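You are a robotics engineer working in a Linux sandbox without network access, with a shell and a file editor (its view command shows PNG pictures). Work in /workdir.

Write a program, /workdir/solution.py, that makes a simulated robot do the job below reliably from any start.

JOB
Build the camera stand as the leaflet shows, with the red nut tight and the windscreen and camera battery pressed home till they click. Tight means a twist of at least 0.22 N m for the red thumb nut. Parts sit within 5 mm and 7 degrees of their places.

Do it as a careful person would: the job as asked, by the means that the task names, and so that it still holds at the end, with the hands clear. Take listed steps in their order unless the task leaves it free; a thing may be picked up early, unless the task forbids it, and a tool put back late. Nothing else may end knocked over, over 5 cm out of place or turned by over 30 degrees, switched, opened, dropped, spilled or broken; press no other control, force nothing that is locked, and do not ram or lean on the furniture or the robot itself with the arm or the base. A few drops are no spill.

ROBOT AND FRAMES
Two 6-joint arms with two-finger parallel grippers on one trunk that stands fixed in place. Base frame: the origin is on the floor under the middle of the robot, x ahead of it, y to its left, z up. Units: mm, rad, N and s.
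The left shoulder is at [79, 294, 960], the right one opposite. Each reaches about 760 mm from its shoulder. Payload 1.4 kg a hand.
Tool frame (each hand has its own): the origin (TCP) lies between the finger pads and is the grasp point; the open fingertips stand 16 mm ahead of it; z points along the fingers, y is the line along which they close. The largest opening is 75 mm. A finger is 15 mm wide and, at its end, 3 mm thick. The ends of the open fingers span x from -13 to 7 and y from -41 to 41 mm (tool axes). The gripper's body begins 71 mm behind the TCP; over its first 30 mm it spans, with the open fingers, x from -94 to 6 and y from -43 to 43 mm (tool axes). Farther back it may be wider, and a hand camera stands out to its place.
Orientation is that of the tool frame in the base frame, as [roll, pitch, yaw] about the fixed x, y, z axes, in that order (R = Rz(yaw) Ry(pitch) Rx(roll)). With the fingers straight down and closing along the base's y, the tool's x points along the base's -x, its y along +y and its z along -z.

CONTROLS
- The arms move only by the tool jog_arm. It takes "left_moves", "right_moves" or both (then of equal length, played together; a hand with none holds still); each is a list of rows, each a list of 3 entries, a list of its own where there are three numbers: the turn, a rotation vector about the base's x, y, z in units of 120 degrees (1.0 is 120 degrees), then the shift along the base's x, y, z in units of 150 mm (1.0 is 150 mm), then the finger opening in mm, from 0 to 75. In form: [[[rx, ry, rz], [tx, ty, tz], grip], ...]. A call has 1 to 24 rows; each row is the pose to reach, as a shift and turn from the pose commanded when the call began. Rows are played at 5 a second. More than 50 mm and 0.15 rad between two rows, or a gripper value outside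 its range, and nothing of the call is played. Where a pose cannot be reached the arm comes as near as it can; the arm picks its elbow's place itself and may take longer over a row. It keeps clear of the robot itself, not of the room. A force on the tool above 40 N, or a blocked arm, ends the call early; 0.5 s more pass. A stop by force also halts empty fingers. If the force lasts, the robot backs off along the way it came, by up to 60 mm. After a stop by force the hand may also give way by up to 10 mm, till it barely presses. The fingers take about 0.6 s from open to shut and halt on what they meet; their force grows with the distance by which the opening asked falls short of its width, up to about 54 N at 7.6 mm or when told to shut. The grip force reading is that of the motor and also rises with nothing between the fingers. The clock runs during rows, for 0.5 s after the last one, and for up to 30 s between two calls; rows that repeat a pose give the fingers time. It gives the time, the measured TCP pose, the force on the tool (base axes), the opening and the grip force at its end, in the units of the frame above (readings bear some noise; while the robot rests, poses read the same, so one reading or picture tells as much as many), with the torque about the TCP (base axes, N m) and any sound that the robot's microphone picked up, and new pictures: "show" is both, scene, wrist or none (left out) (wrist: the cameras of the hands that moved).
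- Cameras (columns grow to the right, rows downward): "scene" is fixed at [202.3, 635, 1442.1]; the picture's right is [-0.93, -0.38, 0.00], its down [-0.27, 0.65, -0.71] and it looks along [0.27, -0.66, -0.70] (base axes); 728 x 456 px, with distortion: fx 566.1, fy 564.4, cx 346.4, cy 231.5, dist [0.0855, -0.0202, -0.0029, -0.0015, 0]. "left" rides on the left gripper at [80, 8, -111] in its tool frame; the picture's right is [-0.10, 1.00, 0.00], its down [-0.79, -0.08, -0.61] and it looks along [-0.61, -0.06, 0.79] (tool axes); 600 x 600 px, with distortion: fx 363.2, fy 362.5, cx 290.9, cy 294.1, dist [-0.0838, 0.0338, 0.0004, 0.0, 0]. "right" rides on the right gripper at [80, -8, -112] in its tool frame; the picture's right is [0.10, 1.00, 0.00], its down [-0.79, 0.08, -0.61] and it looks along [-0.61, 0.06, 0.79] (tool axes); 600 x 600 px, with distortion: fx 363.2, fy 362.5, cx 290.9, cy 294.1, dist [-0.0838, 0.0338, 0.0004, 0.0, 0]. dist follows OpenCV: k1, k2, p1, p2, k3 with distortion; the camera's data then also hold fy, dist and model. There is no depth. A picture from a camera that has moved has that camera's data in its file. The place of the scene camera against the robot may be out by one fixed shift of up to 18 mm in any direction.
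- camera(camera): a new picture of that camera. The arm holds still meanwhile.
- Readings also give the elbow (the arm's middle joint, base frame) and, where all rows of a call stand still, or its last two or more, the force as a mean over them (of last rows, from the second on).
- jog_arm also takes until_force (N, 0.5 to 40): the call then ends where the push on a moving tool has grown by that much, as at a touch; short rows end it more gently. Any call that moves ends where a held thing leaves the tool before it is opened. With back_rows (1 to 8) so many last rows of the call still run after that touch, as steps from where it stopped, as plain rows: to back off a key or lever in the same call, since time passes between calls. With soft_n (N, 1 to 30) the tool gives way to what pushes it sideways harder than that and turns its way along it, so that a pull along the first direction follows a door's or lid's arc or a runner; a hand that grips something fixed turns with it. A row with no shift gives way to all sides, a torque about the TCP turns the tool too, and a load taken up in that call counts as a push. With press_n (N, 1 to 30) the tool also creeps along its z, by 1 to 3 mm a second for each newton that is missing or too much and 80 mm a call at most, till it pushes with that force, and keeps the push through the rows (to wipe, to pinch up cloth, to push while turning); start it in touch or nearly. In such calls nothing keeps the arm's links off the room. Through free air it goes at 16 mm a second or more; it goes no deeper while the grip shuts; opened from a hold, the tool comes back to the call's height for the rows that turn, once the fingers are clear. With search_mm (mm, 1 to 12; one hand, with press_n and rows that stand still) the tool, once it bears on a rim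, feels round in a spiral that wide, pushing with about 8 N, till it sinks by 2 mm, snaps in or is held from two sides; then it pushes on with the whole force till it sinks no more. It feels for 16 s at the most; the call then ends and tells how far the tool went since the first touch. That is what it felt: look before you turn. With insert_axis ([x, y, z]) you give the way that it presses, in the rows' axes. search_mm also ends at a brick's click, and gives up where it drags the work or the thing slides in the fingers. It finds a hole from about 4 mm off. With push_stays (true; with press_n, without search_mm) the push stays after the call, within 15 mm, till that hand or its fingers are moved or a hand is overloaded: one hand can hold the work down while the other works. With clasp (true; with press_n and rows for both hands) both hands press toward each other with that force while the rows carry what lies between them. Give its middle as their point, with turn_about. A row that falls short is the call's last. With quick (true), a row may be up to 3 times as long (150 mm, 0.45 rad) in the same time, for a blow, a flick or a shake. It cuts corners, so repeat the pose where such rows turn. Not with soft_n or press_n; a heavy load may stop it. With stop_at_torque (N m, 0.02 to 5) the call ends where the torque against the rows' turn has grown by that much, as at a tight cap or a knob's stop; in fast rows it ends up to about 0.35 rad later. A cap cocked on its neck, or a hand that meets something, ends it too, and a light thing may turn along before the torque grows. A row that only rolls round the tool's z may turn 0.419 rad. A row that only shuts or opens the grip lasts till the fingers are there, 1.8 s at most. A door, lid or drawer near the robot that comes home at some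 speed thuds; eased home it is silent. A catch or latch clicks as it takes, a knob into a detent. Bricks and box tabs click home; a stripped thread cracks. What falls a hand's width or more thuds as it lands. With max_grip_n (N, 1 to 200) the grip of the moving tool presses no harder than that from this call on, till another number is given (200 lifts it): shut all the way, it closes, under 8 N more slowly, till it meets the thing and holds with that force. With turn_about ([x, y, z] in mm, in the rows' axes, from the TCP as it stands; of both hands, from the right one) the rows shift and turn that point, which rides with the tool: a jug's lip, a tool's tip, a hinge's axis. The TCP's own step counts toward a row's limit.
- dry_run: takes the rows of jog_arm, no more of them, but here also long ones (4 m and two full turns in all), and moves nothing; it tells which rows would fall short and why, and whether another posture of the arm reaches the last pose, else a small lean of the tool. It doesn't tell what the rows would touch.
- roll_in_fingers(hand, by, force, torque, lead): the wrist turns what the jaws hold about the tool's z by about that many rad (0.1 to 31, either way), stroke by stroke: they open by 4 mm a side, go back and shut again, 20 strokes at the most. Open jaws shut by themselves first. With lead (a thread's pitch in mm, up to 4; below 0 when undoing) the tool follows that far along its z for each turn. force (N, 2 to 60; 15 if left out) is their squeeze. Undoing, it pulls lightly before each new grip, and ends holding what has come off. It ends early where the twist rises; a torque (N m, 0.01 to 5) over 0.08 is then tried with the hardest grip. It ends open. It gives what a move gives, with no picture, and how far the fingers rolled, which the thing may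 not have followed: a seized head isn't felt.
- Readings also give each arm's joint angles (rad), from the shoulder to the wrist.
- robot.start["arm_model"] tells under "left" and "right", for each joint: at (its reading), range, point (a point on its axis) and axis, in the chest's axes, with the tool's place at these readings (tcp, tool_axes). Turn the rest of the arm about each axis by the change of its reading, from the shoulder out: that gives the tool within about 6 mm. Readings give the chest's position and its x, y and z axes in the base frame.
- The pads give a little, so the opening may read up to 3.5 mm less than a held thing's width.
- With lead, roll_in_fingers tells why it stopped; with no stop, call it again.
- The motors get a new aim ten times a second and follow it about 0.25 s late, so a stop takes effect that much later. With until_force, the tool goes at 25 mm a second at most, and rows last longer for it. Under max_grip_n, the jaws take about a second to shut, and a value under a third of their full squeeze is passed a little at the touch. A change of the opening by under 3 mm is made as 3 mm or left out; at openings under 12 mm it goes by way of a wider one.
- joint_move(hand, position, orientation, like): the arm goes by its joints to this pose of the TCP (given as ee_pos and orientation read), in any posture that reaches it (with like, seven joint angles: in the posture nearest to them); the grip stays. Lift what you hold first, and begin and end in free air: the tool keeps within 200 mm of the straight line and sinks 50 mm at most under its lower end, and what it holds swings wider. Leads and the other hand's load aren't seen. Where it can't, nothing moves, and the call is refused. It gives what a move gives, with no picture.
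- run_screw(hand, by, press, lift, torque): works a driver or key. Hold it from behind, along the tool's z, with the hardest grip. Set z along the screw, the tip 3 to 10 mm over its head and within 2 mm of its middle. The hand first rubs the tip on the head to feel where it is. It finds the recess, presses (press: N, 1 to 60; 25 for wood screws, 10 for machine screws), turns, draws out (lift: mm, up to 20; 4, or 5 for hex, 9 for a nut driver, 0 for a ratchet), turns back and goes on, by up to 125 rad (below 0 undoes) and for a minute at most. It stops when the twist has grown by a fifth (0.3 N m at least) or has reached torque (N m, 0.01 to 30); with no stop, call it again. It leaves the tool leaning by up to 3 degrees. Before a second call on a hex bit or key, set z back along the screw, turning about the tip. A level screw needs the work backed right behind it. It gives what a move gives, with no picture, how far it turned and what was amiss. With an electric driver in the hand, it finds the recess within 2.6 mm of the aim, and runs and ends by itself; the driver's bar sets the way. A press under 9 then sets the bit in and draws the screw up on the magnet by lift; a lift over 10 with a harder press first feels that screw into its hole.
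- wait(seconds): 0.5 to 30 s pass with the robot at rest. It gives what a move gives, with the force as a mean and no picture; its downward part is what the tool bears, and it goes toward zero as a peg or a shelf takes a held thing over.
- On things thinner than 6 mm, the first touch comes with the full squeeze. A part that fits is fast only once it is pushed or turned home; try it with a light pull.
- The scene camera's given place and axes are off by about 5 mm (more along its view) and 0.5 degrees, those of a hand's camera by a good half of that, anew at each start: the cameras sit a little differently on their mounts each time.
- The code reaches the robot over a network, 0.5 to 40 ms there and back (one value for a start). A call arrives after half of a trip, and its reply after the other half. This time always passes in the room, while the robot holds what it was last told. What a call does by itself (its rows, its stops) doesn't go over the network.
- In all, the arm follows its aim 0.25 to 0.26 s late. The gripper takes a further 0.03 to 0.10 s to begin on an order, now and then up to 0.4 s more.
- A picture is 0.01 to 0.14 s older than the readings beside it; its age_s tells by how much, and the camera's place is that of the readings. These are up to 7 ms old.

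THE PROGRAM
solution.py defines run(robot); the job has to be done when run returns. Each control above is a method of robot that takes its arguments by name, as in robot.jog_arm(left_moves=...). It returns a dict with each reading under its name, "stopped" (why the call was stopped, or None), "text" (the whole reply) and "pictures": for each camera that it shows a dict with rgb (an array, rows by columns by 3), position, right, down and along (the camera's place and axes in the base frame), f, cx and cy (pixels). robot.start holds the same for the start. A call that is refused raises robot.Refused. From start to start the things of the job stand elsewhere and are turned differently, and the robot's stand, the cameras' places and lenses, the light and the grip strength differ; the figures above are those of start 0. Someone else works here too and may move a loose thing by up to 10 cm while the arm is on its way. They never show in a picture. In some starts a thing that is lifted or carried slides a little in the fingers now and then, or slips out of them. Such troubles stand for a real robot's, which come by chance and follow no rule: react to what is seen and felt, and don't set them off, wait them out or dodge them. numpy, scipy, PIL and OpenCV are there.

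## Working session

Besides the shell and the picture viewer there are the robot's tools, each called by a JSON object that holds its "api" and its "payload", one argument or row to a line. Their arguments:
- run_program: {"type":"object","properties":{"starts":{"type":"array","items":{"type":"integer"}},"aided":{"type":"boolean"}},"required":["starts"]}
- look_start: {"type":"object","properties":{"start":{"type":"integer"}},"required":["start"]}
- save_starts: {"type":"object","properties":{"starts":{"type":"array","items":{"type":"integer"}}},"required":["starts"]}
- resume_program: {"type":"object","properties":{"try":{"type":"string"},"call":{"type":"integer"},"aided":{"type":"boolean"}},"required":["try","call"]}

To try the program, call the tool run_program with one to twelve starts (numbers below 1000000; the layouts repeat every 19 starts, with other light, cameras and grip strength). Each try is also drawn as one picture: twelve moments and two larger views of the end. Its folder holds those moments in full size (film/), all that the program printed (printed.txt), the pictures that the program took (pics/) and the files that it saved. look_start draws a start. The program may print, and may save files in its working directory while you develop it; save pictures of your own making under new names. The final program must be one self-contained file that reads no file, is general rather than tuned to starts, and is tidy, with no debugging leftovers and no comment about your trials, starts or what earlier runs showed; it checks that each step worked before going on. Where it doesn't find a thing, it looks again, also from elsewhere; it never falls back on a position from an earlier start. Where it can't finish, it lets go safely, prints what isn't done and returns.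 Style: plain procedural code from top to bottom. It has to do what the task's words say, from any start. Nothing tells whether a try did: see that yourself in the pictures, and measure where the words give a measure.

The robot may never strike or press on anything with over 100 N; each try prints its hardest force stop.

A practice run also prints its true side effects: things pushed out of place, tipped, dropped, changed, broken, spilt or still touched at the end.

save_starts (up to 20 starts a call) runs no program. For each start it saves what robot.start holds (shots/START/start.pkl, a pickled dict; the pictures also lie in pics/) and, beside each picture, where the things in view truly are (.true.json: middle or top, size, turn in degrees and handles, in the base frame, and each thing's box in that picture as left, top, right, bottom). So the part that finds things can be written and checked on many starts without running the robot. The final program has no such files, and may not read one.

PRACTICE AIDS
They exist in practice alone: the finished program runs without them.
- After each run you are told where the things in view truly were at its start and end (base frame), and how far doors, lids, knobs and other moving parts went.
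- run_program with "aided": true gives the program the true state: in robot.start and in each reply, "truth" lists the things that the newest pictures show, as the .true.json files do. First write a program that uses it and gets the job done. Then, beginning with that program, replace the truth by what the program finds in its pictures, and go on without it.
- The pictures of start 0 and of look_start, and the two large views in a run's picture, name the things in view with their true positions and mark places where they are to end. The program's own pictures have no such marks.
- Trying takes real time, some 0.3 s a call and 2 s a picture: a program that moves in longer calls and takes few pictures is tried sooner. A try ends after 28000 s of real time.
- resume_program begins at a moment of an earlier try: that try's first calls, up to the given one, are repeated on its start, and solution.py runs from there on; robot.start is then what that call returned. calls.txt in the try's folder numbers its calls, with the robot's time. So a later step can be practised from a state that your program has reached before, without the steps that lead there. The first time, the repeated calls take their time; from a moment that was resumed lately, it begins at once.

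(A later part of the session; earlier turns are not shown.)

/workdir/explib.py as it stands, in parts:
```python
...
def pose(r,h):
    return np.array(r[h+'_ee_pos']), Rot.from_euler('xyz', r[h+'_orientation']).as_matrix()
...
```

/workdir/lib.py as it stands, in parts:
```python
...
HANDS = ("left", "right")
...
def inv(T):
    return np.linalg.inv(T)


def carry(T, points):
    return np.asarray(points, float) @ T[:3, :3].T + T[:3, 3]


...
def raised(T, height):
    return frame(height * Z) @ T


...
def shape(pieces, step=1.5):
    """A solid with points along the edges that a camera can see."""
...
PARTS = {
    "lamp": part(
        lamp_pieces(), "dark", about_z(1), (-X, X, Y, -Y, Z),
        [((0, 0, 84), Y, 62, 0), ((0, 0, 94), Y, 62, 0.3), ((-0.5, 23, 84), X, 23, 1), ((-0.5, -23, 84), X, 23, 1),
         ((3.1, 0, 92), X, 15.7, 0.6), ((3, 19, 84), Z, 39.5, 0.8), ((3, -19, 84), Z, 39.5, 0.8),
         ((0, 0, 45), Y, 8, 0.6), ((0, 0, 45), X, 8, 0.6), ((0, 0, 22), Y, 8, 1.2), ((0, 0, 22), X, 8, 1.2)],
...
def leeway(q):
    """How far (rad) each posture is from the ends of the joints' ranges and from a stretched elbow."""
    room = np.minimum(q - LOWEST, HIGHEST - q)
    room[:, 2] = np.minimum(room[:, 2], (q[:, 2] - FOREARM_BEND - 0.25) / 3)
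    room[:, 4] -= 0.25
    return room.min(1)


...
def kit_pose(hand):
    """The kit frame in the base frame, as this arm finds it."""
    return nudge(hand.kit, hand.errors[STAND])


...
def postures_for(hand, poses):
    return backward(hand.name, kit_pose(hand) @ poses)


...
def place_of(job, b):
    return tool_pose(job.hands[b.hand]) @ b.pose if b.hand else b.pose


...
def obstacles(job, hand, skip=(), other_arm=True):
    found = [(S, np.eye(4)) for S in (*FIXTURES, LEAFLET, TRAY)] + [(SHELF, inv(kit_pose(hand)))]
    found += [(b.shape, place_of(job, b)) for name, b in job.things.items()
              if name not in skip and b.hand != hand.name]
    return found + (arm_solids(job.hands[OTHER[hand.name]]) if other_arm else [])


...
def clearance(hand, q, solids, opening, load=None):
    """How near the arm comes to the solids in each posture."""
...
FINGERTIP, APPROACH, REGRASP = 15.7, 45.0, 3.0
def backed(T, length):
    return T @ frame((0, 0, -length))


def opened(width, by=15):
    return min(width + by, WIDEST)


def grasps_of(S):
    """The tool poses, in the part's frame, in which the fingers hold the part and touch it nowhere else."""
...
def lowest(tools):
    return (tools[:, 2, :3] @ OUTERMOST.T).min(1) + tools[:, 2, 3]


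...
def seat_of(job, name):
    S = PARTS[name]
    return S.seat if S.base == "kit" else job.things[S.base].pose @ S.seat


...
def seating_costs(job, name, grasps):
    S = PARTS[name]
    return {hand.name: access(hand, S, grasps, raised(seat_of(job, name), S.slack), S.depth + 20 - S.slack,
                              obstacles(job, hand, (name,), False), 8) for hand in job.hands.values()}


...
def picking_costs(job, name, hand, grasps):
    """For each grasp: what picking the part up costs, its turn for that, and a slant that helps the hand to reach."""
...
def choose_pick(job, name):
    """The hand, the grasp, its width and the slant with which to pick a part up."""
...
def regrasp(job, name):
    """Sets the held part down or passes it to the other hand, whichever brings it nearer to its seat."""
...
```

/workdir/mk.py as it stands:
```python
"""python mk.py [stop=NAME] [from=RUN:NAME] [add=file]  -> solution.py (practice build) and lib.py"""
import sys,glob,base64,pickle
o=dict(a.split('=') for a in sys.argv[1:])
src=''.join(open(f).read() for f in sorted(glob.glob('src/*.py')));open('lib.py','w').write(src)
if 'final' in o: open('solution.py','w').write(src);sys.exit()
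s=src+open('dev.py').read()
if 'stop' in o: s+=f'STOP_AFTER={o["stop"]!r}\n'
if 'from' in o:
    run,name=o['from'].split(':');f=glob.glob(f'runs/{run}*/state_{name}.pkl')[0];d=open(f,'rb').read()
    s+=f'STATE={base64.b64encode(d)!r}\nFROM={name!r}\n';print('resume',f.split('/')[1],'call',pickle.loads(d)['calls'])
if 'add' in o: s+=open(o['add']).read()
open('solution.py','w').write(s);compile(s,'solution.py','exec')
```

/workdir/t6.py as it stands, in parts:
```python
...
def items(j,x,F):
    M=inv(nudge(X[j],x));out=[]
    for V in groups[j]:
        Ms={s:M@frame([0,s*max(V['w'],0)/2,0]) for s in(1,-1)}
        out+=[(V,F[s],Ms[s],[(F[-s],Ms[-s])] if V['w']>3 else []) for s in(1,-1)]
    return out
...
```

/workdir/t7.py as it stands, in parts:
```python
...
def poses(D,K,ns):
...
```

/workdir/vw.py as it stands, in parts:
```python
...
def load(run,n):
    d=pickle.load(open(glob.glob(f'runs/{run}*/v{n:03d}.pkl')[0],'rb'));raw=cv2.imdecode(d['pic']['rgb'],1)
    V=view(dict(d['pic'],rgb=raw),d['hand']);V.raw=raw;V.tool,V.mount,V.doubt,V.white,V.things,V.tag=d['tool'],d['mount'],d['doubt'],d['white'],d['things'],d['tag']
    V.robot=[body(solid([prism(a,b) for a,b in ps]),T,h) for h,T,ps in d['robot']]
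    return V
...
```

```bash
cd /workdir && for d in runs/028*/ runs/027*/ runs/026*/; do awk -v r=$(basename $d) '/put_in/&&!/TROUBLE/{p=$4" "$(NF-1)" "$NF} /misfit/{m=$0; sub(/.*misfit [0-9.]+ /,"",m); sub(/ F.*/,"",m)} /shake/{s++} /lean /{l++} / sink /{printf "%s %s %s lean%d shake%d reached %s\n", r, p, m, l, s, $6; s=0;l=0}' $d/log.txt; done | sort -k2,2 -s | cut -c5-
```

```text
start20 arm tilt46 az0 (0.3 0.4 -2.1|0.3 0.1 -0.2) lean3 shake0 reached 0.2
start21 arm tilt46 az3 (0.4 0.7 -0.5|-0.9 0.0 0.1) lean3 shake0 reached 1.0
start22 arm tilt90 az0 (0.1 0.1 -1.0|-0.3 0.2 0.1) lean0 shake0 reached 0.5
start25 arm tilt30 az1 (0.7 0.5 -0.9|0.0 0.2 0.1) lean0 shake0 reached 0.1
start27 arm tilt75 az-0 (0.3 0.5 -2.1|-0.1 -0.1 -0.2) lean0 shake0 reached 1.1
start29 arm tilt76 az-1 (0.2 -0.8 0.4|-0.2 0.1 -0.6) lean3 shake0 reached 0.9
start0 arm tilt45 az-0 (-0.3 0.3 0.4|-0.0 -0.1 -0.0) lean0 shake0 reached -0.0
start12 arm tilt31 az-0 (-0.5 -0.6 -0.8|0.3 -0.0 0.4) lean0 shake0 reached 0.6
start20 battery tilt90 az-1 (-0.1 -0.0 -0.4|0.4 0.2 -0.1) lean7 shake0 reached -5.0
start21 battery tilt68 az-2 (0.6 -0.3 -0.1|-0.5 -0.6 0.8) lean10 shake0 reached -8.0
start22 battery tilt83 az-1 (0.5 0.6 0.3|-0.5 0.3 0.2) lean8 shake0 reached -6.9
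start25 battery tilt79 az-0 (-0.3 -0.4 -0.3|-0.2 -0.4 -0.8) lean8 shake0 reached -5.2
start27 battery tilt81 az-0 (-0.6 -0.0 0.0|1.0 1.2 -0.7) lean10 shake0 reached -6.0
start29 battery tilt75 az-0 (-0.4 0.3 -0.8|-0.1 -0.9 0.5) lean8 shake0 reached -6.0
start0 battery tilt60 az-0 (0.4 0.8 0.4|-0.8 -1.4 -0.4) lean12 shake0 reached -9.0
start20 camera tilt46 az-2 (0.3 0.2 1.0|-0.0 0.1 0.1) lean0 shake0 reached 0.5
start21 camera tilt30 az-4 (0.7 0.1 0.5|-0.0 -0.4 -0.2) lean0 shake0 reached -0.3
start22 camera tilt46 az-91 (-0.1 -0.4 -1.7|0.1 -0.1 -0.2) lean0 shake0 reached -0.6
start25 camera tilt46 az-1 (-0.0 -0.3 -1.6|-0.3 -0.2 -0.3) lean0 shake0 reached 0.2
start27 camera tilt60 az-0 (0.1 -0.3 -0.2|0.2 0.3 -0.1) lean0 shake0 reached 0.5
start29 camera tilt62 az-1 (0.3 -0.4 -1.9|-0.3 -0.0 0.2) lean0 shake0 reached -0.0
start0 camera tilt60 az-1 (0.6 -0.6 -0.5|-0.1 -0.2 0.4) lean0 shake0 reached 0.2
start12 camera tilt15 az-2 (-0.1 -0.2 -1.9|-0.4 0.5 -0.4) lean0 shake0 reached -0.6
start20 diffuser tilt43 az1 (-0.0 0.8 -1.0|-0.0 0.1 -0.2) lean1 shake0 reached 9.1
start21 diffuser tilt53 az-2 (-0.4 0.2 0.3|-0.2 1.7 -1.5) lean0 shake0 reached 9.3
start22 diffuser tilt90 az-1 (-0.5 -0.4 0.9|-0.4 -0.1 0.1) lean0 shake0 reached 11.8
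start25 diffuser tilt55 az1 (0.3 0.5 1.1|0.2 -0.2 -0.0) lean0 shake0 reached 10.5
start27 diffuser tilt70 az1 (-0.5 0.3 -1.1|0.2 0.5 0.8) lean1 shake0 reached 8.8
start29 diffuser tilt52 az-2 (-0.4 0.6 -2.7|-0.5 -1.0 -0.5) lean0 shake0 reached 12.5
start31 diffuser tilt45 az90 (-0.1 -0.2 0.2|-0.1 0.4 -0.0) lean3 shake2 reached 36.7
start31 diffuser tilt45 az90 (-0.6 -0.2 -2.8|-0.2 0.3 0.1) lean6 shake0 reached 15.1
start0 diffuser tilt51 az-1 (-0.5 0.6 -0.6|0.3 1.6 0.2) lean0 shake0 reached 12.4
start12 diffuser tilt44 az90 (-0.3 -0.4 -1.9|-0.0 -0.1 0.3) lean0 shake0 reached 11.6
start2 diffuser tilt54 az-0 (0.4 -0.4 -1.0|-0.3 -0.4 0.6) lean0 shake0 reached 10.4
start20 lamp tilt46 az1 (-0.1 0.1 -1.0|0.2 -0.1 0.1) lean0 shake0 reached -0.8
start21 lamp tilt90 az0 (-0.0 0.1 -0.4|0.3 0.1 0.1) lean0 shake0 reached 0.8
start22 lamp tilt72 az1 (0.2 0.6 1.2|0.1 -0.0 -0.0) lean4 shake0 reached -1.5
start25 lamp tilt76 az-1 (0.5 -0.5 0.1|0.0 -0.2 -0.1) lean4 shake0 reached 2.3
start27 lamp tilt48 az0 (-0.4 -0.1 -0.1|0.1 0.6 -0.4) lean0 shake0 reached 0.1
start29 lamp tilt61 az-0 (0.3 -0.3 0.6|-0.0 -0.3 0.2) lean0 shake0 reached 0.2
start31 lamp tilt45 az0 (-0.5 -0.0 -0.3|-0.1 0.0 0.1) lean0 shake0 reached 0.5
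start0 lamp tilt45 az-1 (-0.6 -0.3 -0.6|-0.2 -0.1 0.0) lean0 shake0 reached 0.9
start12 lamp tilt30 az-90 (0.2 0.1 0.1|-0.0 -0.1 -0.0) lean0 shake0 reached -0.2
start2 lamp tilt90 az-0 (0.3 0.3 -0.9|0.3 -0.5 0.1) lean0 shake0 reached 1.2
start20 microphone tilt56 az15 (-0.3 -0.3 -0.9|0.1 0.2 0.0) lean3 shake0 reached 2.8
start21 microphone tilt64 az61 (-0.5 0.4 -0.2|0.0 -0.1 -0.0) lean7 shake0 reached 2.0
start22 microphone tilt44 az30 (-0.4 -0.2 0.2|-0.2 0.2 -0.0) lean0 shake0 reached 0.6
start25 microphone tilt58 az15 (0.4 -0.2 -0.1|-0.1 -0.3 -0.0) lean0 shake0 reached -0.3
start27 microphone tilt60 az75 (-0.3 -0.2 -1.0|-0.3 -0.1 -0.0) lean4 shake0 reached 0.6
start29 microphone tilt59 az15 (-0.5 0.5 -0.8|0.0 0.0 -0.0) lean0 shake0 reached 0.5
start0 microphone tilt66 az61 (-0.1 -0.1 -0.9|-0.9 -0.0 -0.0) lean8 shake0 reached 2.0
start12 microphone tilt63 az60 (0.3 0.4 -1.0|-0.3 -0.1 -0.0) lean0 shake0 reached 0.1
start2 microphone tilt54 az46 (-0.2 0.1 -0.6|-0.7 0.2 -0.0) lean0 shake0 reached 0.1
start20 nut tilt45 az-30 (-0.2 0.5 -1.8|0.3 0.1 0.0) lean0 shake0 reached 6.0
start21 nut tilt46 az-27 (0.0 0.1 -1.2|-0.4 0.2 -0.0) lean0 shake0 reached 6.4
start22 nut tilt45 az-60 (0.3 -0.7 -1.5|0.1 -0.1 0.0) lean0 shake0 reached 5.7
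start25 nut tilt45 az-44 (-0.1 0.2 0.2|-0.0 0.1 -0.0) lean0 shake0 reached 5.4
start27 nut tilt48 az-42 (-0.1 0.1 -0.9|-0.3 0.3 -0.0) lean0 shake0 reached 6.0
start29 nut tilt49 az-30 (0.2 -0.5 -0.9|0.0 0.0 0.0) lean0 shake0 reached 6.2
start0 nut tilt44 az-30 (0.2 -0.5 -1.5|0.2 -0.2 0.0) lean0 shake0 reached 6.8
start12 nut tilt44 az-61 (-0.5 0.1 -0.6|0.0 -0.0 0.0) lean0 shake0 reached 5.1
start20 post tilt60 az-0 (-0.2 0.3 -1.1|-0.0 -0.3 -0.1) lean13 shake0 reached 17.4
start21 post tilt61 az-1 (-0.0 -0.5 -0.6|-0.2 0.3 -1.1) lean9 shake0 reached 10.8
start22 post tilt61 az-0 (-0.2 -0.5 2.3|-0.2 -0.0 0.2) lean8 shake0 reached 7.4
start22 post tilt62 az0 (0.4 -0.7 -1.4|0.1 0.1 -0.1) lean0 shake0 reached 0.2
start25 post tilt73 az-0 (0.8 0.2 -1.5|0.1 -0.1 -0.1) lean5 shake0 reached 1.2
start27 post tilt72 az0 (0.0 0.2 -2.3|0.0 -0.5 0.3) lean13 shake0 reached -0.5
start29 post tilt61 az-0 (0.1 0.1 0.5|-0.2 -0.1 -0.2) lean15 shake0 reached 7.0
start0 post tilt59 az-1 (0.8 0.1 -0.8|0.0 -0.4 0.3) lean5 shake0 reached 0.2
start12 post tilt59 az-0 (0.5 -0.2 -1.3|-0.2 0.0 0.3) lean5 shake0 reached 0.8
start20 windscreen tilt75 az0 (-0.4 0.1 -1.4|-0.7 -0.1 -0.0) lean0 shake0 reached 2.7
start21 windscreen tilt74 az-45 (-0.0 -0.0 -1.6|-0.8 1.3 -0.0) lean0 shake0 reached 2.5
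start22 windscreen tilt75 az75 (-0.3 0.1 -0.3|1.3 -1.1 0.0) lean0 shake0 reached 2.3
start25 windscreen tilt76 az-45 (-0.7 -0.3 0.6|-0.1 0.2 -0.0) lean0 shake0 reached 3.4
start27 windscreen tilt72 az75 (0.9 -0.0 0.2|0.5 0.5 0.0) lean0 shake0 reached 2.0
start29 windscreen tilt75 az60 (-0.3 0.8 -2.1|0.2 0.9 -0.0) lean0 shake0 reached 2.8
start0 windscreen tilt58 az90 (-0.3 -0.6 -1.0|-0.2 0.6 -0.0) lean0 shake0 reached 2.6
start12 windscreen tilt74 az60 (0.1 -0.5 -0.8|0.0 -0.2 0.0) lean0 shake0 reached 3.0
start2 windscreen tilt74 az-45 (0.5 0.5 -0.4|0.1 -0.0 0.0) lean3 shake2 reached 22.7
start2 windscreen tilt74 az-45 (0.0 0.1 0.1|-0.7 -0.4 -0.0) lean3 shake2 reached 25.1
start2 windscreen tilt74 az-45 (-0.2 -0.7 0.7|0.7 -0.3 0.0) lean3 shake2 reached 24.9
start2 windscreen tilt74 az-45 (1.9 -1.3 -1.0|-1.0 -1.8 -0.0) lean3 shake2 reached 24.6
start2 windscreen tilt74 az-45 (1.3 0.3 -1.5|-0.1 -0.2 0.0) lean3 shake2 reached 25.3
start2 windscreen tilt74 az-45 (-0.6 1.5 1.3|0.6 0.0 0.0) lean3 shake2 reached 24.7
start2 windscreen tilt75 az-45 (0.6 0.1 -0.3|0.5 -0.6 0.0) lean3 shake2 reached 23.6
start2 windscreen tilt75 az-45 (0.2 0.6 -0.4|-0.3 0.2 -0.0) lean3 shake2 reached 25.0
start2 windscreen tilt75 az-45 (0.1 -1.3 -1.2|-0.9 -2.2 -0.0) lean3 shake2 reached 22.7
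start2 windscreen tilt75 az-45 (1.0 -1.0 -1.3|0.0 0.1 -0.0) lean3 shake2 reached 24.8
start2 windscreen tilt75 az-45 (-0.0 0.9 0.9|1.6 2.2 0.0) lean3 shake2 reached 24.6
start2 windscreen tilt75 az-45 (-1.1 0.5 -1.3|0.2 0.7 -0.0) lean3 shake2 reached 25.0
start2 windscreen tilt74 az-45 (0.1 0.1 -1.6|-0.2 0.2 -0.0) lean3 shake2 reached 25.1
start2 windscreen tilt74 az-45 (0.4 0.7 -1.1|0.7 0.2 0.0) lean3 shake2 reached 25.0
start2 windscreen tilt74 az-45 (-0.2 -1.2 -0.3|-1.5 -0.5 -0.0) lean3 shake2 reached 25.3
start2 windscreen tilt74 az-45 (-0.0 -1.1 1.5|0.6 3.0 -0.0) lean3 shake2 reached 24.6
start2 windscreen tilt74 az-45 (0.8 0.7 1.4|-0.2 -0.1 -0.0) lean3 shake2 reached 24.7
start2 windscreen tilt74 az-45 (-0.8 1.2 -1.0|1.7 0.1 0.0) lean3 shake2 reached 25.3
start2 windscreen tilt75 az-45 (0.4 0.4 -0.8|-0.4 0.2 -0.0) lean3 shake2 reached 22.4
start2 windscreen tilt75 az-45 (-0.7 -0.3 0.2|-0.5 0.5 -0.0) lean3 shake2 reached 23.9
start2 windscreen tilt75 az-45 (-1.2 -1.2 -0.7|0.6 -0.1 0.0) lean3 shake2 reached 24.2
start2 windscreen tilt75 az-45 (0.5 -0.2 1.0|1.6 2.1 0.0) lean3 shake2 reached 20.1
start2 windscreen tilt75 az-45 (0.6 1.7 1.3|1.6 2.1 -0.0) lean3 shake2 reached 24.4
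start2 windscreen tilt75 az-45 (-1.4 1.2 -1.0|0.4 0.3 0.0) lean3 shake2 reached 24.9
start2 windscreen tilt75 az-45 (0.1 0.1 -0.6|-0.8 0.5 -0.0) lean3 shake2 reached 25.0
start2 windscreen tilt75 az-45 (-0.4 -0.2 -1.4|-0.8 -0.4 -0.0) lean3 shake2 reached 25.0
start2 windscreen tilt75 az-45 (-0.5 -1.4 1.3|0.3 0.7 -0.0) lean3 shake2 reached 25.7
start2 windscreen tilt75 az-45 (0.7 -1.3 0.2|0.0 0.9 -0.0) lean3 shake2 reached 25.0
start2 windscreen tilt75 az-45 (0.7 0.9 0.1|0.2 0.2 0.0) lean3 shake2 reached 25.2
start2 windscreen tilt75 az-45 (-0.9 0.9 1.0|-0.4 0.6 -0.0) lean3 shake2 reached 25.2
start2 windscreen tilt75 az-45 (0.2 -0.7 -1.3|-0.6 -0.3 -0.0) lean3 shake2 reached 24.9
start2 windscreen tilt75 az-45 (-0.1 0.3 -0.1|0.3 -0.3 0.0) lean3 shake2 reached 25.2
start2 windscreen tilt75 az-45 (-1.1 -0.6 -0.4|-0.6 0.4 -0.0) lean3 shake2 reached 24.8
start2 windscreen tilt75 az-45 (1.3 -0.8 -0.7|0.9 0.8 0.0) lean3 shake2 reached 25.3
start2 windscreen tilt75 az-45 (1.4 0.2 1.4|1.1 0.1 0.0) lean3 shake2 reached 25.3
start2 windscreen tilt75 az-45 (-0.3 0.7 1.7|-0.1 0.1 -0.0) lean3 shake2 reached 25.5
start2 windscreen tilt78 az-1 (-0.0 -0.3 -0.3|0.3 0.7 0.0) lean3 shake2 reached 25.3
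start2 windscreen tilt78 az-1 (-0.2 -0.3 -0.7|-1.5 0.4 -0.0) lean3 shake2 reached 25.1
start2 windscreen tilt78 az-1 (-1.1 -1.5 -1.0|-1.3 -0.1 -0.0) lean3 shake2 reached 25.4
start2 windscreen tilt78 az-1 (0.6 -0.8 -1.6|0.3 -0.5 0.0) lean3 shake2 reached 25.3
start2 windscreen tilt78 az-1 (0.9 1.3 -0.4|0.3 0.3 -0.0) lean3 shake2 reached 26.0
start2 windscreen tilt78 az-1 (-1.8 1.1 -0.3|-0.2 0.6 -0.0) lean3 shake2 reached 25.2
```

```bash
cd /workdir && awk '/DONE lamp/{f=1} f{print} /hand_over/{if(f) exit}' runs/028_start27/log.txt | cut -c1-230; echo; grep -E "take|hand_over|put_in|o0" runs/028_start22/log.txt | sed -n 1,26p | cut -c1-200
```

```text
[65 154s] DONE lamp offset 0.5 mm 1.0 deg
[65 154s] STATE diffuser 65
[65 154s] make_sure diffuser [262] [] calls 0 changed False
[67 162s] take diffuser left w55.0 slant0 p[  24.1 -255.    49.4] tilt46 az-1 grasp [ 5.4  0.  49.4] [-0.7  0.  -0.7]
[69 166s] o023 l kit0.87 (-0.2 -0.2 0.2|0.2 -0.2 -0.1) diffuser 0.97/122 (-0.6 -0.1 -0.2|0.3 4.1 1.0)
[69 166s] TROUBLE mount:2283 mount:2133 bring_home:2033 pick_up:1727 take:1666 glide:844 reading_at:838 Trouble("a pose is out of the left arm's reach")
[69 166s] STATE diffuser1 69
[71 168s] hunt diffuser
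[75 180s]   look_at v024 right [  28.7 -255.1   25.5] kit 0.86
[75 180s]   adopt diffuser [  29.8 -255.3   25.7] up [ 0. -0.  1.] 0.99 0.82 149 [108]
[77 183s]   look_at v025 right [  29.7 -257.2   21.2] kit 0.80
[77 183s]   adopt diffuser [  30.  -255.2   25.6] up [ 0. -0.  1.] 0.99 0.78 271 [188]
[77 183s] make_sure diffuser [188] [] calls 0 changed False
[78 188s] take diffuser left w55.0 slant0 p[  24.4 -255.1   49.5] tilt45 az-0 grasp [5.4 0.  1.6] [-0.7  0.   0.7]
[80 194s] o026 l kit0.89 (-0.4 -0.2 0.2|0.1 -0.0 -0.1) diffuser 0.95/123 (-0.5 -0.1 -0.2|0.1 4.5 0.3)
[80 194s] TROUBLE mount:2283 mount:2133 bring_home:2033 pick_up:1727 take:1666 glide:844 reading_at:838 Trouble("a pose is out of the left arm's reach")
[80 194s] STATE diffuser2 80
[82 195s] hunt diffuser
[86 207s]   look_at v027 right [  28.2 -255.1   25.4] kit 0.86
[86 207s]   adopt diffuser [  29.8 -255.4   25.8] up [ 0. -0.  1.] 0.97 0.68 147 [105]
[88 210s]   look_at v028 right [  29.7 -257.2   21.2] kit 0.80
[88 210s]   adopt diffuser [  29.9 -255.3   25.7] up [ 0. -0.  1.] 0.99 0.70 271 [187]
[88 210s] make_sure diffuser [187] [] calls 0 changed False
[88 210s] take diffuser right w3.0 slant0 p[  29.8 -257.1   44.1] tilt45 az90 grasp [ 0.   1.9 43.9] [ 0.  -0.7 -0.7]
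[90 216s] o029 r kit0.77 (-0.5 1.3 -0.1|-0.0 -0.1 0.2) diffuser 0.93/147 (0.0 -0.3 0.0|-0.0 -0.1 0.0)
[95 224s] o030 r kit0.83 (0.3 -0.3 -1.3|-0.1 -0.0 -0.1) diffuser 0.92/132 (-0.1 0.0 0.2|0.0 -0.1 0.0)
[95 224s] hand_over p[-105.4  -88.6  110.1] tilt64 az46

[19 37s] take lamp left w39.5 slant0 p[148.9  40.5  20.8] tilt45 az-30 grasp [ 8.4 13.6 84. ] [-0.7  0.7  0. ]
[21 62s] o008 l kit0.76 (-0.6 -2.4 -0.4|-0.5 -0.2 -0.0) lamp 0.94/258 (-0.0 0.0 0.0|0.0 0.0 0.0)
[27 70s] o009 l kit0.89 (-0.1 0.3 -1.5|0.1 0.1 0.0) lamp 0.95/266 (0.0 0.1 -0.0|-0.1 -0.0 -0.0)
[27 70s] hand_over p[-132.6   92.1  168.5] tilt53 az-87
[30 78s] o010 l kit0.87 (0.3 0.5 -0.5|0.0 0.0 -0.1) lamp 0.97/288 (0.0 0.0 -0.0|-0.0 -0.0 -0.0)
[30 78s] take lamp right w62.0 slant0 p[-131.8   85.3  179.3] tilt82 az85 grasp [-2.6  0.  84.7] [ 1.   0.  -0.3]
[33 85s] o011 r kit1.00 (-1.1 -1.0 0.7|-0.0 0.1 0.1) lamp 0.95/442 (-0.0 1.0 -0.6|-1.2 -0.2 0.5)
[42 104s] o012 r kit0.83 (-0.2 0.0 -0.1|-0.0 0.0 0.0) lamp 0.89/491 (0.1 0.0 -0.2|0.1 0.1 0.0)
[42 104s] hand_over p[-170.3  -49.8  129.2] tilt41 az94
[44 111s] o013 r kit0.95 (0.1 -0.8 -0.1|-0.1 0.0 0.0) lamp 0.94/496 (0.0 0.0 -0.0|-0.0 0.0 -0.0)
[44 111s] take lamp left w8.0 slant0 p[-136.7  -55.   108.9] tilt56 az-126 grasp [ 0.  -2.7 45. ] [0. 1. 0.]
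[47 121s] o014 l kit0.85 (1.5 1.3 -1.1|0.1 -0.3 0.2) lamp 0.93/143 (-0.0 -0.1 -0.1|0.1 -0.0 -0.0)
[55 136s] o015 l kit0.81 (0.2 0.2 -0.2|0.1 0.0 0.1) lamp 0.86/233 (-0.0 -0.0 -0.0|0.0 0.0 0.0)
[55 136s] hand_over p[-136.   -54.1  108.4] tilt56 az-126
[57 137s] o016 l kit0.81 (-0.6 -0.3 0.0|-0.0 0.1 -0.0) lamp 0.86/234 (-0.0 -0.0 0.0|0.0 0.0 -0.0)
[57 137s] take lamp right w62.0 slant0 p[-170.2  -50.   128. ] tilt41 az90 grasp [-2.6  0.  84.7] [ 1.   0.  -0.3]
[60 144s] o017 r kit0.85 (1.3 -0.3 0.9|0.1 -0.2 -0.1) lamp 0.83/438 (-0.2 0.4 -0.2|0.9 0.6 0.4)
[68 162s] o018 r kit0.92 (0.2 -0.6 -0.1|-0.0 0.0 0.0) lamp 0.93/432 (0.1 0.0 -0.1|-0.1 0.0 -0.1)
[68 162s] hand_over p[-170.9  -49.4  129.5] tilt43 az95
[70 168s] o019 r kit0.89 (0.9 -0.7 -0.0|-0.0 -0.0 -0.1) lamp 0.93/432 (0.1 0.0 -0.1|0.0 0.0 -0.0)
[70 168s] take lamp left w8.0 slant0 p[-137.2  -54.4  108.5] tilt56 az-126 grasp [ 0.  -2.7 45. ] [0. 1. 0.]
[73 178s] o020 l kit0.85 (0.9 1.0 -0.5|0.1 -0.1 0.2) lamp 0.93/184 (-0.0 -0.1 -0.1|0.0 -0.0 -0.0)
[81 192s] o021 l kit0.84 (0.2 -0.1 -0.1|-0.0 -0.1 -0.0) lamp 0.87/233 (-0.0 -0.0 0.0|0.0 0.0 0.0)
[81 192s] hand_over p[-136.3  -53.   109.1] tilt56 az-126
[83 194s] o022 l kit0.79 (-0.7 -0.3 0.1|-0.0 0.1 -0.0) lamp 0.87/233 (-0.0 0.0 0.0|-0.0 0.1 -0.0)
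[83 194s] take lamp right w62.0 slant0 p[-170.6  -49.2  128.7] tilt40 az90 grasp [-2.6  0.  84.7] [ 1.   0.  -0.3]
```

```bash
cd /workdir && awk '/STATE battery/{f=1} f&&/take|set_down|put_in|o1|o2/{print} /put_in battery/{exit}' runs/028_start21/log.txt | cut -c1-200; echo; awk '/STATE camera /{f=1} f{print} /set_down/{if(f&&++c==2)exit}' runs/028_start29/log.txt | cut -c1-200
```

```text
[352 797s] take battery right w25.0 slant0 p[   7.8 -396.4   17.7] tilt2 az-118 grasp [16.7  0.  27. ] [-1.  0. -0.]
[355 804s] o104 r kit0.73 (1.3 2.6 1.3|0.2 -0.3 0.3) battery 1.00/109 (0.0 0.0 -0.1|0.2 -0.3 0.1)
[361 811s] o105 r kit0.81 (-0.4 1.3 -0.7|0.0 0.1 0.2) battery 0.96/89 (-0.0 -0.0 0.1|-0.1 -0.1 0.0)
[361 811s] set_down [-138.2  -45.7    5.5]
[363 818s] o106 r kit0.91 (1.1 -1.1 -0.6|-0.3 -0.3 -0.1) battery 0.85/89 (-0.1 -0.1 0.2|-0.2 -0.2 -0.1)
[367 824s] take battery right w25.0 slant0 p[-123.1  -71.9   21.8] tilt15 az120 grasp [-16.3   0.   30.3] [ 1.   0.  -0.3]
[369 827s] o107 r kit0.91 (-1.2 0.7 -0.6|-0.1 -0.1 0.2) battery 0.99/78 (-0.4 0.6 1.5|3.5 1.4 0.3)
[375 835s] o108 r kit0.94 (0.3 -0.8 -0.4|-0.1 -0.0 -0.2) battery 0.85/87 (-0.3 0.1 0.4|-0.1 0.2 -0.3)
[375 835s] set_down [-138.2  -45.7    5.5]
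[377 838s] o109 r kit0.95 (0.9 -0.2 0.2|-0.0 -0.2 -0.1) battery 0.84/87 (-0.0 0.0 0.1|-0.0 -0.1 -0.1)
[381 844s] take battery right w25.0 slant0 p[-123.1  -71.9   21.8] tilt15 az120 grasp [-16.3   0.   30.3] [ 1.   0.  -0.3]
[383 846s] o110 r kit0.94 (-1.6 1.4 -0.2|-0.0 -0.0 0.2) battery 0.97/78 (-0.4 0.6 1.4|3.9 1.9 0.2)
[389 854s] o111 r kit0.95 (-0.0 -0.3 -0.4|-0.1 0.0 -0.0) battery 0.96/72 (0.1 -0.0 0.1|-0.2 -0.5 -0.2)
[389 854s] set_down [-138.2  -45.7    5.5]
[391 857s] o112 r kit0.95 (-1.0 1.3 0.5|0.0 -0.1 0.2) battery 0.96/72 (-1.3 0.0 1.0|-0.3 2.4 -0.2)
[395 864s] take battery right w25.0 slant0 p[-123.1  -71.9   21.8] tilt15 az120 grasp [16.3  0.  30.3] [-1.   0.  -0.3]
[397 866s] o113 r kit0.93 (0.7 -0.6 -0.5|-0.1 -0.1 -0.1) battery 0.95/74 (0.1 0.0 0.8|-2.0 -2.4 -0.2)
[402 872s] o114 r kit0.93 (-0.1 -0.0 -0.4|-0.1 -0.0 -0.0) battery 0.82/72 (0.1 -0.0 0.1|-0.1 -0.5 -0.3)
[402 872s] put_in battery p[-40.2   1.3 229.3] tilt68 az-2

[328 758s] STATE camera 328
[328 758s] make_sure camera [1493, 1247, 1235, 1089] [1.0, -1.0] calls 0 changed False
[329 764s] take camera right w40.0 slant0 p[-146.5   16.3   43.9] tilt60 az59 grasp [-6.7  0.  43.8] [ 0.9  0.  -0.5]
[331 769s] o099 r kit0.67 (0.9 -0.4 -0.3|0.0 0.2 -0.2) camera 0.97/267 (0.2 0.4 -0.6|-1.7 1.0 -0.1)
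[336 776s] o100 r kit0.74 (0.8 -0.3 -0.8|-0.0 0.1 -0.1) camera 0.81/224 (0.1 0.0 -0.0|-0.0 0.3 -0.0)
[336 776s] put_in camera p[-24.7   2.6 204.7] tilt61 az-2
[337 778s]    > jog_arm right {} F [0.5, 1.0, -0.5] T [-0.02, -0.01, 0.02] w 0.0 40.0 | ['stopped in row 4 (right hand): the held thing left the tool; the commanded pose is now the measured one']
[337 778s] TROUBLE mount:2283 mount:2133 bring_home:2037 put_in:1909 travel:933 play:2205 play:811 Trouble('the camera slipped out of the right hand')
[337 778s] STATE camera1 337
[341 783s] hunt camera
[344 792s]   look_at v101 left [-133.8   32.7   50. ] kit 0.93
[344 792s]   adopt camera [-152.1   16.1   22.2] up [ 0.1 -1.   0.1] 0.60 0.80 400 [268, 252, 252]
[346 798s]   look_at v102 left [-149.8   12.1   21.2] kit 0.85
[346 798s]   adopt camera [-170.8    1.6   18.5] up [ 1.  -0.1 -0. ] 0.92 0.96 606 [655, 655, 626]
[349 809s]   look_at v103 right [-173.9   -2.1   18. ] kit 0.92
[352 816s]   look_at v104 right [-173.9   -2.1   18. ] kit 0.83
[354 819s]   look_at v105 right [-173.9   -2.1   18. ] kit 0.95
[354 819s] make_sure camera [655, 655, 626, 472] [1.0, -1.0] calls 8 changed False
[354 819s] take camera right w40.0 slant0 p[-175.9  -10.4   19.9] tilt48 az61 grasp [ 1.9  0.  41.9] [-0.7  0.  -0.7]
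[357 830s] o106 r kit0.77 (0.1 0.1 -0.2|0.0 0.0 0.0) camera 0.87/289 (0.1 0.2 -0.1|0.0 0.0 -0.0)
[362 836s] o107 r kit0.74 (-0.2 -0.1 -0.7|-0.0 0.1 0.1) camera 0.81/230 (-0.0 0.1 0.0|-0.2 0.0 -0.1)
[362 836s] set_down [-84.9 174.5  20. ]
[364 844s] o108 r kit0.72 (0.7 0.2 0.9|0.3 0.1 -0.1) camera 0.82/253 (0.1 0.0 -0.1|-0.2 0.2 0.0)
[366 847s] let_go F [0.  0.5 1.5] slack (1.2 1.9 0.1|1.0 -0.4 -0.1)
[368 850s] make_sure camera [] [1.0, -1.0] calls 0 changed False
[368 850s] take camera right w40.0 slant0 p[-121.2  153.5   21.9] tilt45 az30 grasp [ 1.9  0.  41.9] [-0.7  0.  -0.7]
[370 852s] o109 r kit0.76 (0.6 -0.3 -0.3|0.0 0.1 -0.0) camera 0.84/262 (-0.0 -0.0 -0.0|0.0 0.0 -0.0)
[376 860s] o110 r kit0.75 (-0.4 0.0 -0.5|0.0 0.1 0.0) camera 0.84/231 (-0.0 0.0 0.0|-0.1 0.0 -0.1)
[376 860s] set_down [-84.9 174.5  20. ]
```

```bash
cd /workdir && cat p1.py; cat > st.py <<'E'
from lib import *
import lib,pickle,glob,sys,time
np.set_printoptions(precision=2,suppress=True,linewidth=200)
def state(run,tag):
    st=pickle.load(open(glob.glob(f'runs/{run}*/state_{tag}.pkl')[0],'rb'))
    job=SimpleNamespace(robot=None,hands=st['hands'],things={n:SimpleNamespace(shape=PARTS[n],**d) for n,d in st['things'].items()});vars(job).update(st['more'])
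    return job
def tilt_of(T): return "p%s tilt%.0f az%.0f" % (T[:3, 3].round(0), np.degrees(np.arccos(-T[2, 2])), np.degrees(np.arctan2(T[1, 2], T[0, 2])))
def why(job,hand,T,width,lift,by,skip):
    solids=obstacles(job,hand,skip,False)
    qs=[postures_for(hand,t[None]) for t in (T,backed(T,APPROACH),raised(T,lift))]
    return tilt_of(T),'q',qs[0][0],'margin',[round(leeway(q)[0],2) for q in qs],'free',[round(clearance(hand,q,solids,opened(width,by))[0],1) for q in qs]
E
python mk.py; python - <<'E'
from st import *
job=state('028_start22','lamp1');b=job.things['lamp'];h=job.hands[b.hand];S=b.shape
print(b.hand,why(job,h,seat_of(job,'lamp')@inv(b.pose),h.held_width,S.depth+20,8,('lamp',)))
g=grasps_of(S);v=seating_costs(job,'lamp',g)
for side in HANDS:
  c=v[side][0];print(side,(c<9).sum())
  for k in np.argsort(c+g.costs)[:8]: print('  ',round(c[k],2),g.costs[k],g.widths[k],*why(job,job.hands[side],seat_of(job,'lamp')@g.poses[k],g.widths[k],S.depth+20,8,('lamp',)))
E
```

```text
from sv import *
import sys
def fake(s,things):
    hands={}
    for n in HANDS:
        hands[n]=SimpleNamespace(name=n,errors=USUAL_ERRORS,doubt=np.diag(ERROR_SIZES**2),kit=frame((*lay.KITS[s],745)),mount=frame((80,8*SIDE[n],-111))@spin(Y,-37.7)@spin(Z,90),white=None,grip=75,load=None,width=75,shunned=[])
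        h=hands[n];h.read=frame((290,420*SIDE[n],1010))@spin(Y,180);h.q=h.q_seen=backward(n,h.read)[0];h.aim=h.read
    return SimpleNamespace(hands=hands,things={n:body(PARTS[n],T) for n,T in things.items()},heard='',done=set(),lost={},fast=set())
def tilt(T): return 'tilt%.0f az%.0f'%(np.degrees(np.arccos(-T[2,2])),np.degrees(np.arctan2(T[1,2],T[0,2])))
if __name__=='__main__':
  found=pickle.load(open('tmp/found.pkl','rb'))
  for n,S in PARTS.items():
    t=time.time();print(n,len(grasps_of(S).poses),'%.1fs'%(time.time()-t),end='; ')
  print()
  for s in ([int(a) for a in sys.argv[1:]] or STARTS):
    job=fake(s,found[s]);line=f'{s:2d} '
    for n,S in PARTS.items():
        if n in job.things:
            t=time.time()
            try:
                h,G,w,sl=choose_pick(job,n)
                line+=f'{n[:3]} {h.name[0]} w{w:.0f}{"S" if sl[1,2] else ""} {tilt(job.things[n].pose@G)} {time.time()-t:.0f}s| '
            except Trouble as e: line+=f'{n[:3]} FAIL {time.time()-t:.0f}s| '
        job.things[n]=body(S,seat_of(job,n));job.done.add(n)
    print(line,flush=True)
left ('p[63. 74. 52.] tilt90 az90', 'q', array([ 0.6 ,  1.92, -0.84,  2.55,  2.54, -0.01]), 'margin', [np.float64(-1.02), np.float64(-1.11), np.float64(-1.09)], 'free', [np.float64(-11.1), np.float64(-11.8), np.float64(-2.9)])
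left 70
   0.12 0.0 62.0 p[60. 76. 92.] tilt60 az0 q [ 0.38  0.41  2.35 -0.62  1.9   0.2 ] margin [np.float64(0.62), np.float64(0.58), np.float64(0.6)] free [np.float64(30.0), np.float64(30.0), np.float64(30.0)]
   0.12 0.0 62.0 p[60. 76. 93.] tilt45 az0 q [ 0.35  0.41  2.1  -0.11  1.81  0.25] margin [np.float64(0.54), np.float64(0.56), np.float64(0.51)] free [np.float64(25.9), np.float64(30.0), np.float64(30.0)]
   0.12 0.0 62.0 p[61. 76. 93.] tilt30 az0 q [0.31 0.53 1.79 0.34 1.72 0.27] margin [np.float64(0.43), np.float64(0.44), np.float64(0.4)] free [np.float64(25.9), np.float64(30.0), np.float64(30.0)]
   0.12 0.0 62.0 p[60. 76. 92.] tilt75 az0 q [ 0.42  0.56  2.51 -1.2   1.97  0.12] margin [np.float64(0.33), np.float64(0.3), np.float64(0.55)] free [np.float64(8.6), np.float64(27.2), np.float64(30.0)]
   0.22 0.0 62.0 p[62. 76. 94.] tilt15 az0 q [0.28 0.72 1.4  0.77 1.64 0.27] margin [np.float64(0.3), np.float64(0.29), np.float64(0.27)] free [np.float64(25.9), np.float64(29.9), np.float64(29.9)]
   0.12 0.2 62.0 p[57. 76. 96.] tilt45 az0 q [ 0.35  0.39  2.11 -0.1   1.81  0.26] margin [np.float64(0.54), np.float64(0.57), np.float64(0.51)] free [np.float64(27.5), np.float64(30.0), np.float64(30.0)]
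   0.12 0.2 62.0 p[58. 76. 98.] tilt30 az0 q [0.31 0.51 1.79 0.35 1.72 0.28] margin [np.float64(0.43), np.float64(0.44), np.float64(0.4)] free [np.float64(25.9), np.float64(30.0), np.float64(30.0)]
   0.12 0.2 62.0 p[56. 76. 95.] tilt60 az0 q [ 0.39  0.39  2.36 -0.62  1.9   0.21] margin [np.float64(0.62), np.float64(0.56), np.float64(0.61)] free [np.float64(30.0), np.float64(30.0), np.float64(30.0)]
right 22
   0.62 0.0 62.0 p[60. 76. 92.] tilt75 az0 q [ 0.98  1.26  0.91 -0.14  2.51  0.38] margin [np.float64(0.14), np.float64(0.21), np.float64(0.13)] free [np.float64(8.6), np.float64(27.2), np.float64(30.0)]
   0.59 0.2 62.0 p[55. 76. 93.] tilt75 az0 q [ 0.98  1.24  0.94 -0.15  2.52  0.39] margin [np.float64(0.15), np.float64(0.22), np.float64(0.14)] free [np.float64(15.6), np.float64(28.5), np.float64(30.0)]
   0.63 0.3 62.0 p[ 60.  76. 102.] tilt75 az0 q [ 0.98  1.24  0.91 -0.12  2.51  0.38] margin [np.float64(0.14), np.float64(0.21), np.float64(0.13)] free [np.float64(18.6), np.float64(30.0), np.float64(30.0)]
   0.23 0.8 39.5 p[63. 57. 91.] tilt90 az0 q [ 0.93  1.32  1.35 -1.1   2.52  1.58] margin [np.float64(0.29), np.float64(0.26), np.float64(0.31)] free [np.float64(10.2), np.float64(13.0), np.float64(30.0)]
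   0.27 0.8 39.5 p[63. 94. 91.] tilt90 az30 q [ 0.97  1.42  1.12 -0.96  2.03 -1.57] margin [np.float64(0.21), np.float64(0.31), np.float64(0.24)] free [np.float64(11.3), np.float64(13.9), np.float64(30.0)]
   0.29 0.8 39.5 p[63. 56. 91.] tilt90 az15 q [ 0.86  1.27  1.5  -1.19  2.18  1.58] margin [np.float64(0.34), np.float64(0.2), np.float64(0.36)] free [np.float64(7.0), np.float64(14.3), np.float64(30.0)]
   0.6 0.5 62.0 p[ 55.  76. 103.] tilt75 az0 q [ 0.98  1.22  0.94 -0.13  2.52  0.39] margin [np.float64(0.15), np.float64(0.22), np.float64(0.14)] free [np.float64(25.6), np.float64(30.0), np.float64(30.0)]
   0.16 1.0 39.5 p[59. 53. 91.] tilt90 az30 q [ 0.93  1.31  1.39 -1.13  2.   -1.57] margin [np.float64(0.3), np.float64(0.25), np.float64(0.33)] free [np.float64(13.3), np.float64(13.6), np.float64(30.0)]
```

```bash
cd /workdir && ls runs/028_start29/*.pkl | grep state; python - <<'E'
from st import *
job=state('028_start29','camera2');b=job.things['camera'];S=b.shape
print(b.hand,place_of(job,b))
import lib
lib.set_down=lambda job,hand,pose:(print('set_down',pose),setattr(b,'pose',pose),setattr(b,'hand',None),setattr(hand,'load',None))
lib.hand_over=lambda *a:print('handover')
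if b.hand: regrasp(job,'camera')
g=grasps_of(S);v=seating_costs(job,'camera',g)
for side in HANDS:
  p=picking_costs(job,'camera',job.hands[side],g)[0];c=p+v[side][0]
  print(side,np.sort(c)[:5],np.sort(p)[:5])
  for k in np.argsort(c)[:2]: print('  ',*why(job,job.hands[side],b.pose@g.poses[k],g.widths[k],30,15,('camera',)))
h,G,w,sl=choose_pick(job,'camera');print(h.name,G,w,tilt_of(b.pose@G))
E
```

```text
runs/028_start29/state_arm.pkl
runs/028_start29/state_battery.pkl
runs/028_start29/state_camera.pkl
runs/028_start29/state_camera1.pkl
runs/028_start29/state_camera2.pkl
runs/028_start29/state_diffuser.pkl
runs/028_start29/state_end.pkl
runs/028_start29/state_lamp.pkl
runs/028_start29/state_microphone.pkl
runs/028_start29/state_nut.pkl
runs/028_start29/state_post.pkl
runs/028_start29/state_windscreen.pkl
None [[  0.    -0.5   -0.87 -84.89]
 [  0.     0.87  -0.5  174.5 ]
 [  1.     0.     0.    20.  ]
 [  0.     0.     0.     1.  ]]
left [inf inf inf inf inf] [0.04 0.12 0.2  0.24 0.25]
   p[-117.  156.   20.] tilt90 az-150 q [ 0.14  2.02 -0.4   2.47  0.9  -0.  ] margin [np.float64(-0.94), np.float64(-0.96), np.float64(-0.99)] free [np.float64(-2.0), np.float64(12.7), np.float64(3.9)]
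   p[-113.  158.   20.] tilt90 az-150 q [ 0.14  2.02 -0.43  2.48  0.91 -0.  ] margin [np.float64(-0.94), np.float64(-0.97), np.float64(-0.99)] free [np.float64(2.9), np.float64(13.0), np.float64(11.5)]
right [inf inf inf inf inf] [0.   0.2  0.23 0.4  0.42]
   p[-117.  156.   20.] tilt90 az-150 q [ 0.87  1.87 -2.79  2.6   1.23 -0.01] margin [np.float64(-2.82), np.float64(-3.32), np.float64(-2.72)] free [np.float64(-51.5), np.float64(-108.4), np.float64(-42.6)]
   p[-113.  158.   20.] tilt90 az-150 q [ 0.87  1.87 -2.84  2.6   1.23 -0.01] margin [np.float64(-2.88), np.float64(-3.38), np.float64(-2.78)] free [np.float64(-51.7), np.float64(-107.0), np.float64(-50.7)]
right [[-0.71  0.   -0.71  1.91]
 [ 0.    1.    0.    0.  ]
 [ 0.71  0.   -0.71 41.91]
 [ 0.    0.    0.    1.  ]] 40.0 p[-121.  154.   22.] tilt45 az30
```

```bash
cd /workdir && python - <<'E'
from st import *
job=state('028_start28','lamp2');b=job.things['lamp'];S=b.shape
print(b.pose,kit_pose(job.hands['left'])[:3,3])
for n,t in job.things.items(): print(n,carry(t.pose,t.shape.middle).round())
g=grasps_of(S)
for side in HANDS:
  h=job.hands[side];T=b.pose@g.poses
  qs=[postures_for(h,t) for t in (T,backed(T,APPROACH),raised(T,30))];m=np.min([leeway(q) for q in qs],0)
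  sol=obstacles(job,h,('lamp',),False)
  f=np.array([min(clearance(h,q[k:k+1],sol,opened(g.widths[k],15))[0] for q in qs) if m[k]>-.05 else -99 for k in range(len(T))])
  for k in np.argsort(-np.minimum(f,m*50))[:10]: print(side,g.widths[k],g.poses[k][:3,3],tilt_of(T[k]),'m %.2f f %.1f'%(m[k],f[k]))
E
python vw.py 028_start28 9 10
```

```text
[[ -0.     0.98   0.21 133.  ]
 [ -0.    -0.21   0.98  35.28]
 [  1.     0.     0.    11.81]
 [  0.     0.     0.     1.  ]] [458.34 138.28 742.41]
post [105. 175.  97.]
microphone [ 120. -270.   44.]
diffuser [  30. -256.   26.]
nut [-170.  140.    7.]
arm [ 10. 275.  11.]
windscreen [-38. 143.  15.]
battery [ 168. -270.    6.]
camera [-140. -157.   29.]
lamp [144.  86.  11.]
left 39.5 [ 5.34 17.65 84.  ] p[168. 114.  17.] tilt30 az-12 m 0.19 f -10.0
left 39.5 [ 9.67 15.15 84.  ] p[165. 114.  22.] tilt30 az-12 m 0.19 f -12.5
left 39.5 [ 10.44 -20.99  84.  ] p[130. 122.  23.] tilt15 az-11 m 0.08 f -13.0
left 39.5 [14.   12.65 84.  ] p[163. 115.  26.] tilt30 az-12 m 0.20 f -13.1
left 39.5 [ 15.27 -22.29  84.  ] p[129. 122.  27.] tilt15 az-11 m 0.08 f -13.4
left 39.5 [  9.67 -22.85  84.  ] p[128. 122.  22.] tilt30 az-12 m 0.29 f -14.2
left 39.5 [ 4.91 17.09 84.  ] p[167. 114.  17.] tilt45 az-12 m 0.34 f -14.6
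left 39.5 [ 14.   -25.35  84.  ] p[126. 123.  26.] tilt30 az-12 m 0.30 f -14.7
left 39.5 [ 8.44 13.56 84.  ] p[164. 115.  21.] tilt45 az-12 m 0.35 f -15.2
left 39.5 [  9.35 -30.    84.  ] p[121. 124.  21.] tilt60 az-12 m 0.51 f -15.6
right 8.0 [ 0.   -6.35 34.  ] p[134.  70.  12.] tilt90 az48 m -0.02 f -45.1
right 8.0 [ 0.   -1.99 37.56] p[139.  72.  12.] tilt90 az63 m -0.04 f -45.1
right 8.0 [ 0.   -3.29 32.73] p[137.  68.  12.] tilt90 az63 m 0.01 f -45.1
right 8.0 [ 0.   -8.98 13.02] p[127.  50.  12.] tilt90 az33 m -0.01 f -45.1
right 8.0 [ 0.   -1.35 19.66] p[136.  55.  12.] tilt90 az48 m 0.06 f -45.1
right 8.0 [ 0.   -3.85 15.33] p[132.  51.  12.] tilt90 az48 m 0.08 f -45.2
right 8.0 [ 0.   -0.7  19.39] p[136.  54.  12.] tilt90 az63 m 0.07 f -45.2
right 8.0 [ 0.   -6.35 11.  ] p[129.  47.  12.] tilt90 az48 m 0.10 f -45.2
right 8.0 [ 0.   -1.99 14.56] p[134.  50.  12.] tilt90 az63 m 0.09 f -45.2
right 8.0 [ 0.   -1.35 19.66] p[136.  55.  12.] tilt90 az48 m -0.00 f -45.2
```

View /workdir/tmp/m.png

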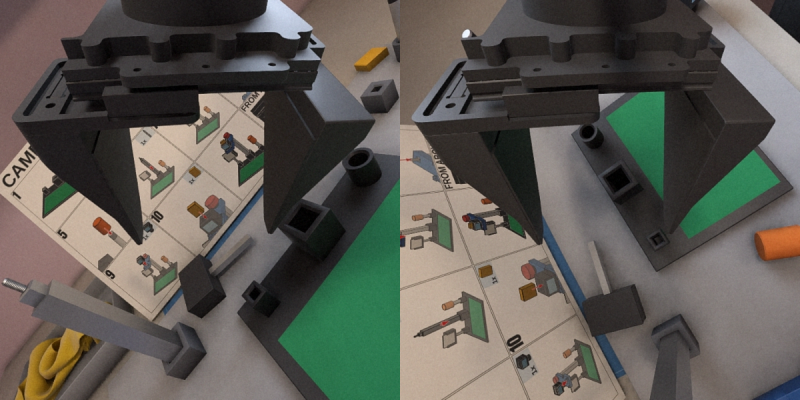

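```bash
cd /workdir && python - <<'E'
from st import *
job=state('028_start28','lamp2');b=job.things['lamp'];S=b.shape
g=grasps_of(S);h=job.hands['left']
sol=obstacles(job,h,('lamp',),False);names=['lsock','psock','msock','phold','lh','mh','dh','ch','bh','leaf','tray','shelf']+[n for n in job.things if n!='lamp']
T=b.pose@g.poses
qs=[postures_for(h,t) for t in (T,backed(T,APPROACH),raised(T,30))];m=np.min([leeway(q) for q in qs],0)
seen=set()
for k in np.flatnonzero((m>-0.03)&(lowest(T)>-3)):
  key=(g.widths[k],tilt_of(T[k]).split(']')[1],round(g.poses[k][2,3]/15))
  if key in seen: continue
  seen.add(key)
  f={n:min(clearance(h,q[k:k+1],[s],opened(g.widths[k],15))[0] for q in qs) for n,s in zip(names,sol)}
  gr=min(clearance(h,q[k:k+1],[],opened(g.widths[k],15))[0] for q in qs)
  print(g.widths[k],g.poses[k][:3,3].round(),tilt_of(T[k]),'m %.2f'%m[k],'ground %.1f'%gr,{n:round(v) for n,v in f.items() if v<min(gr,5)})
E
```

```text
39.5 [ 5. 17. 84.] p[167. 114.  17.] tilt45 az-12 m 0.34 ground 4.4 {'post': -15}
39.5 [ 5. 18. 84.] p[168. 114.  17.] tilt30 az-12 m 0.19 ground 3.5 {'post': -10}
39.5 [ 10. -21.  84.] p[130. 122.  23.] tilt15 az-11 m 0.08 ground 8.3 {'post': -13}
```

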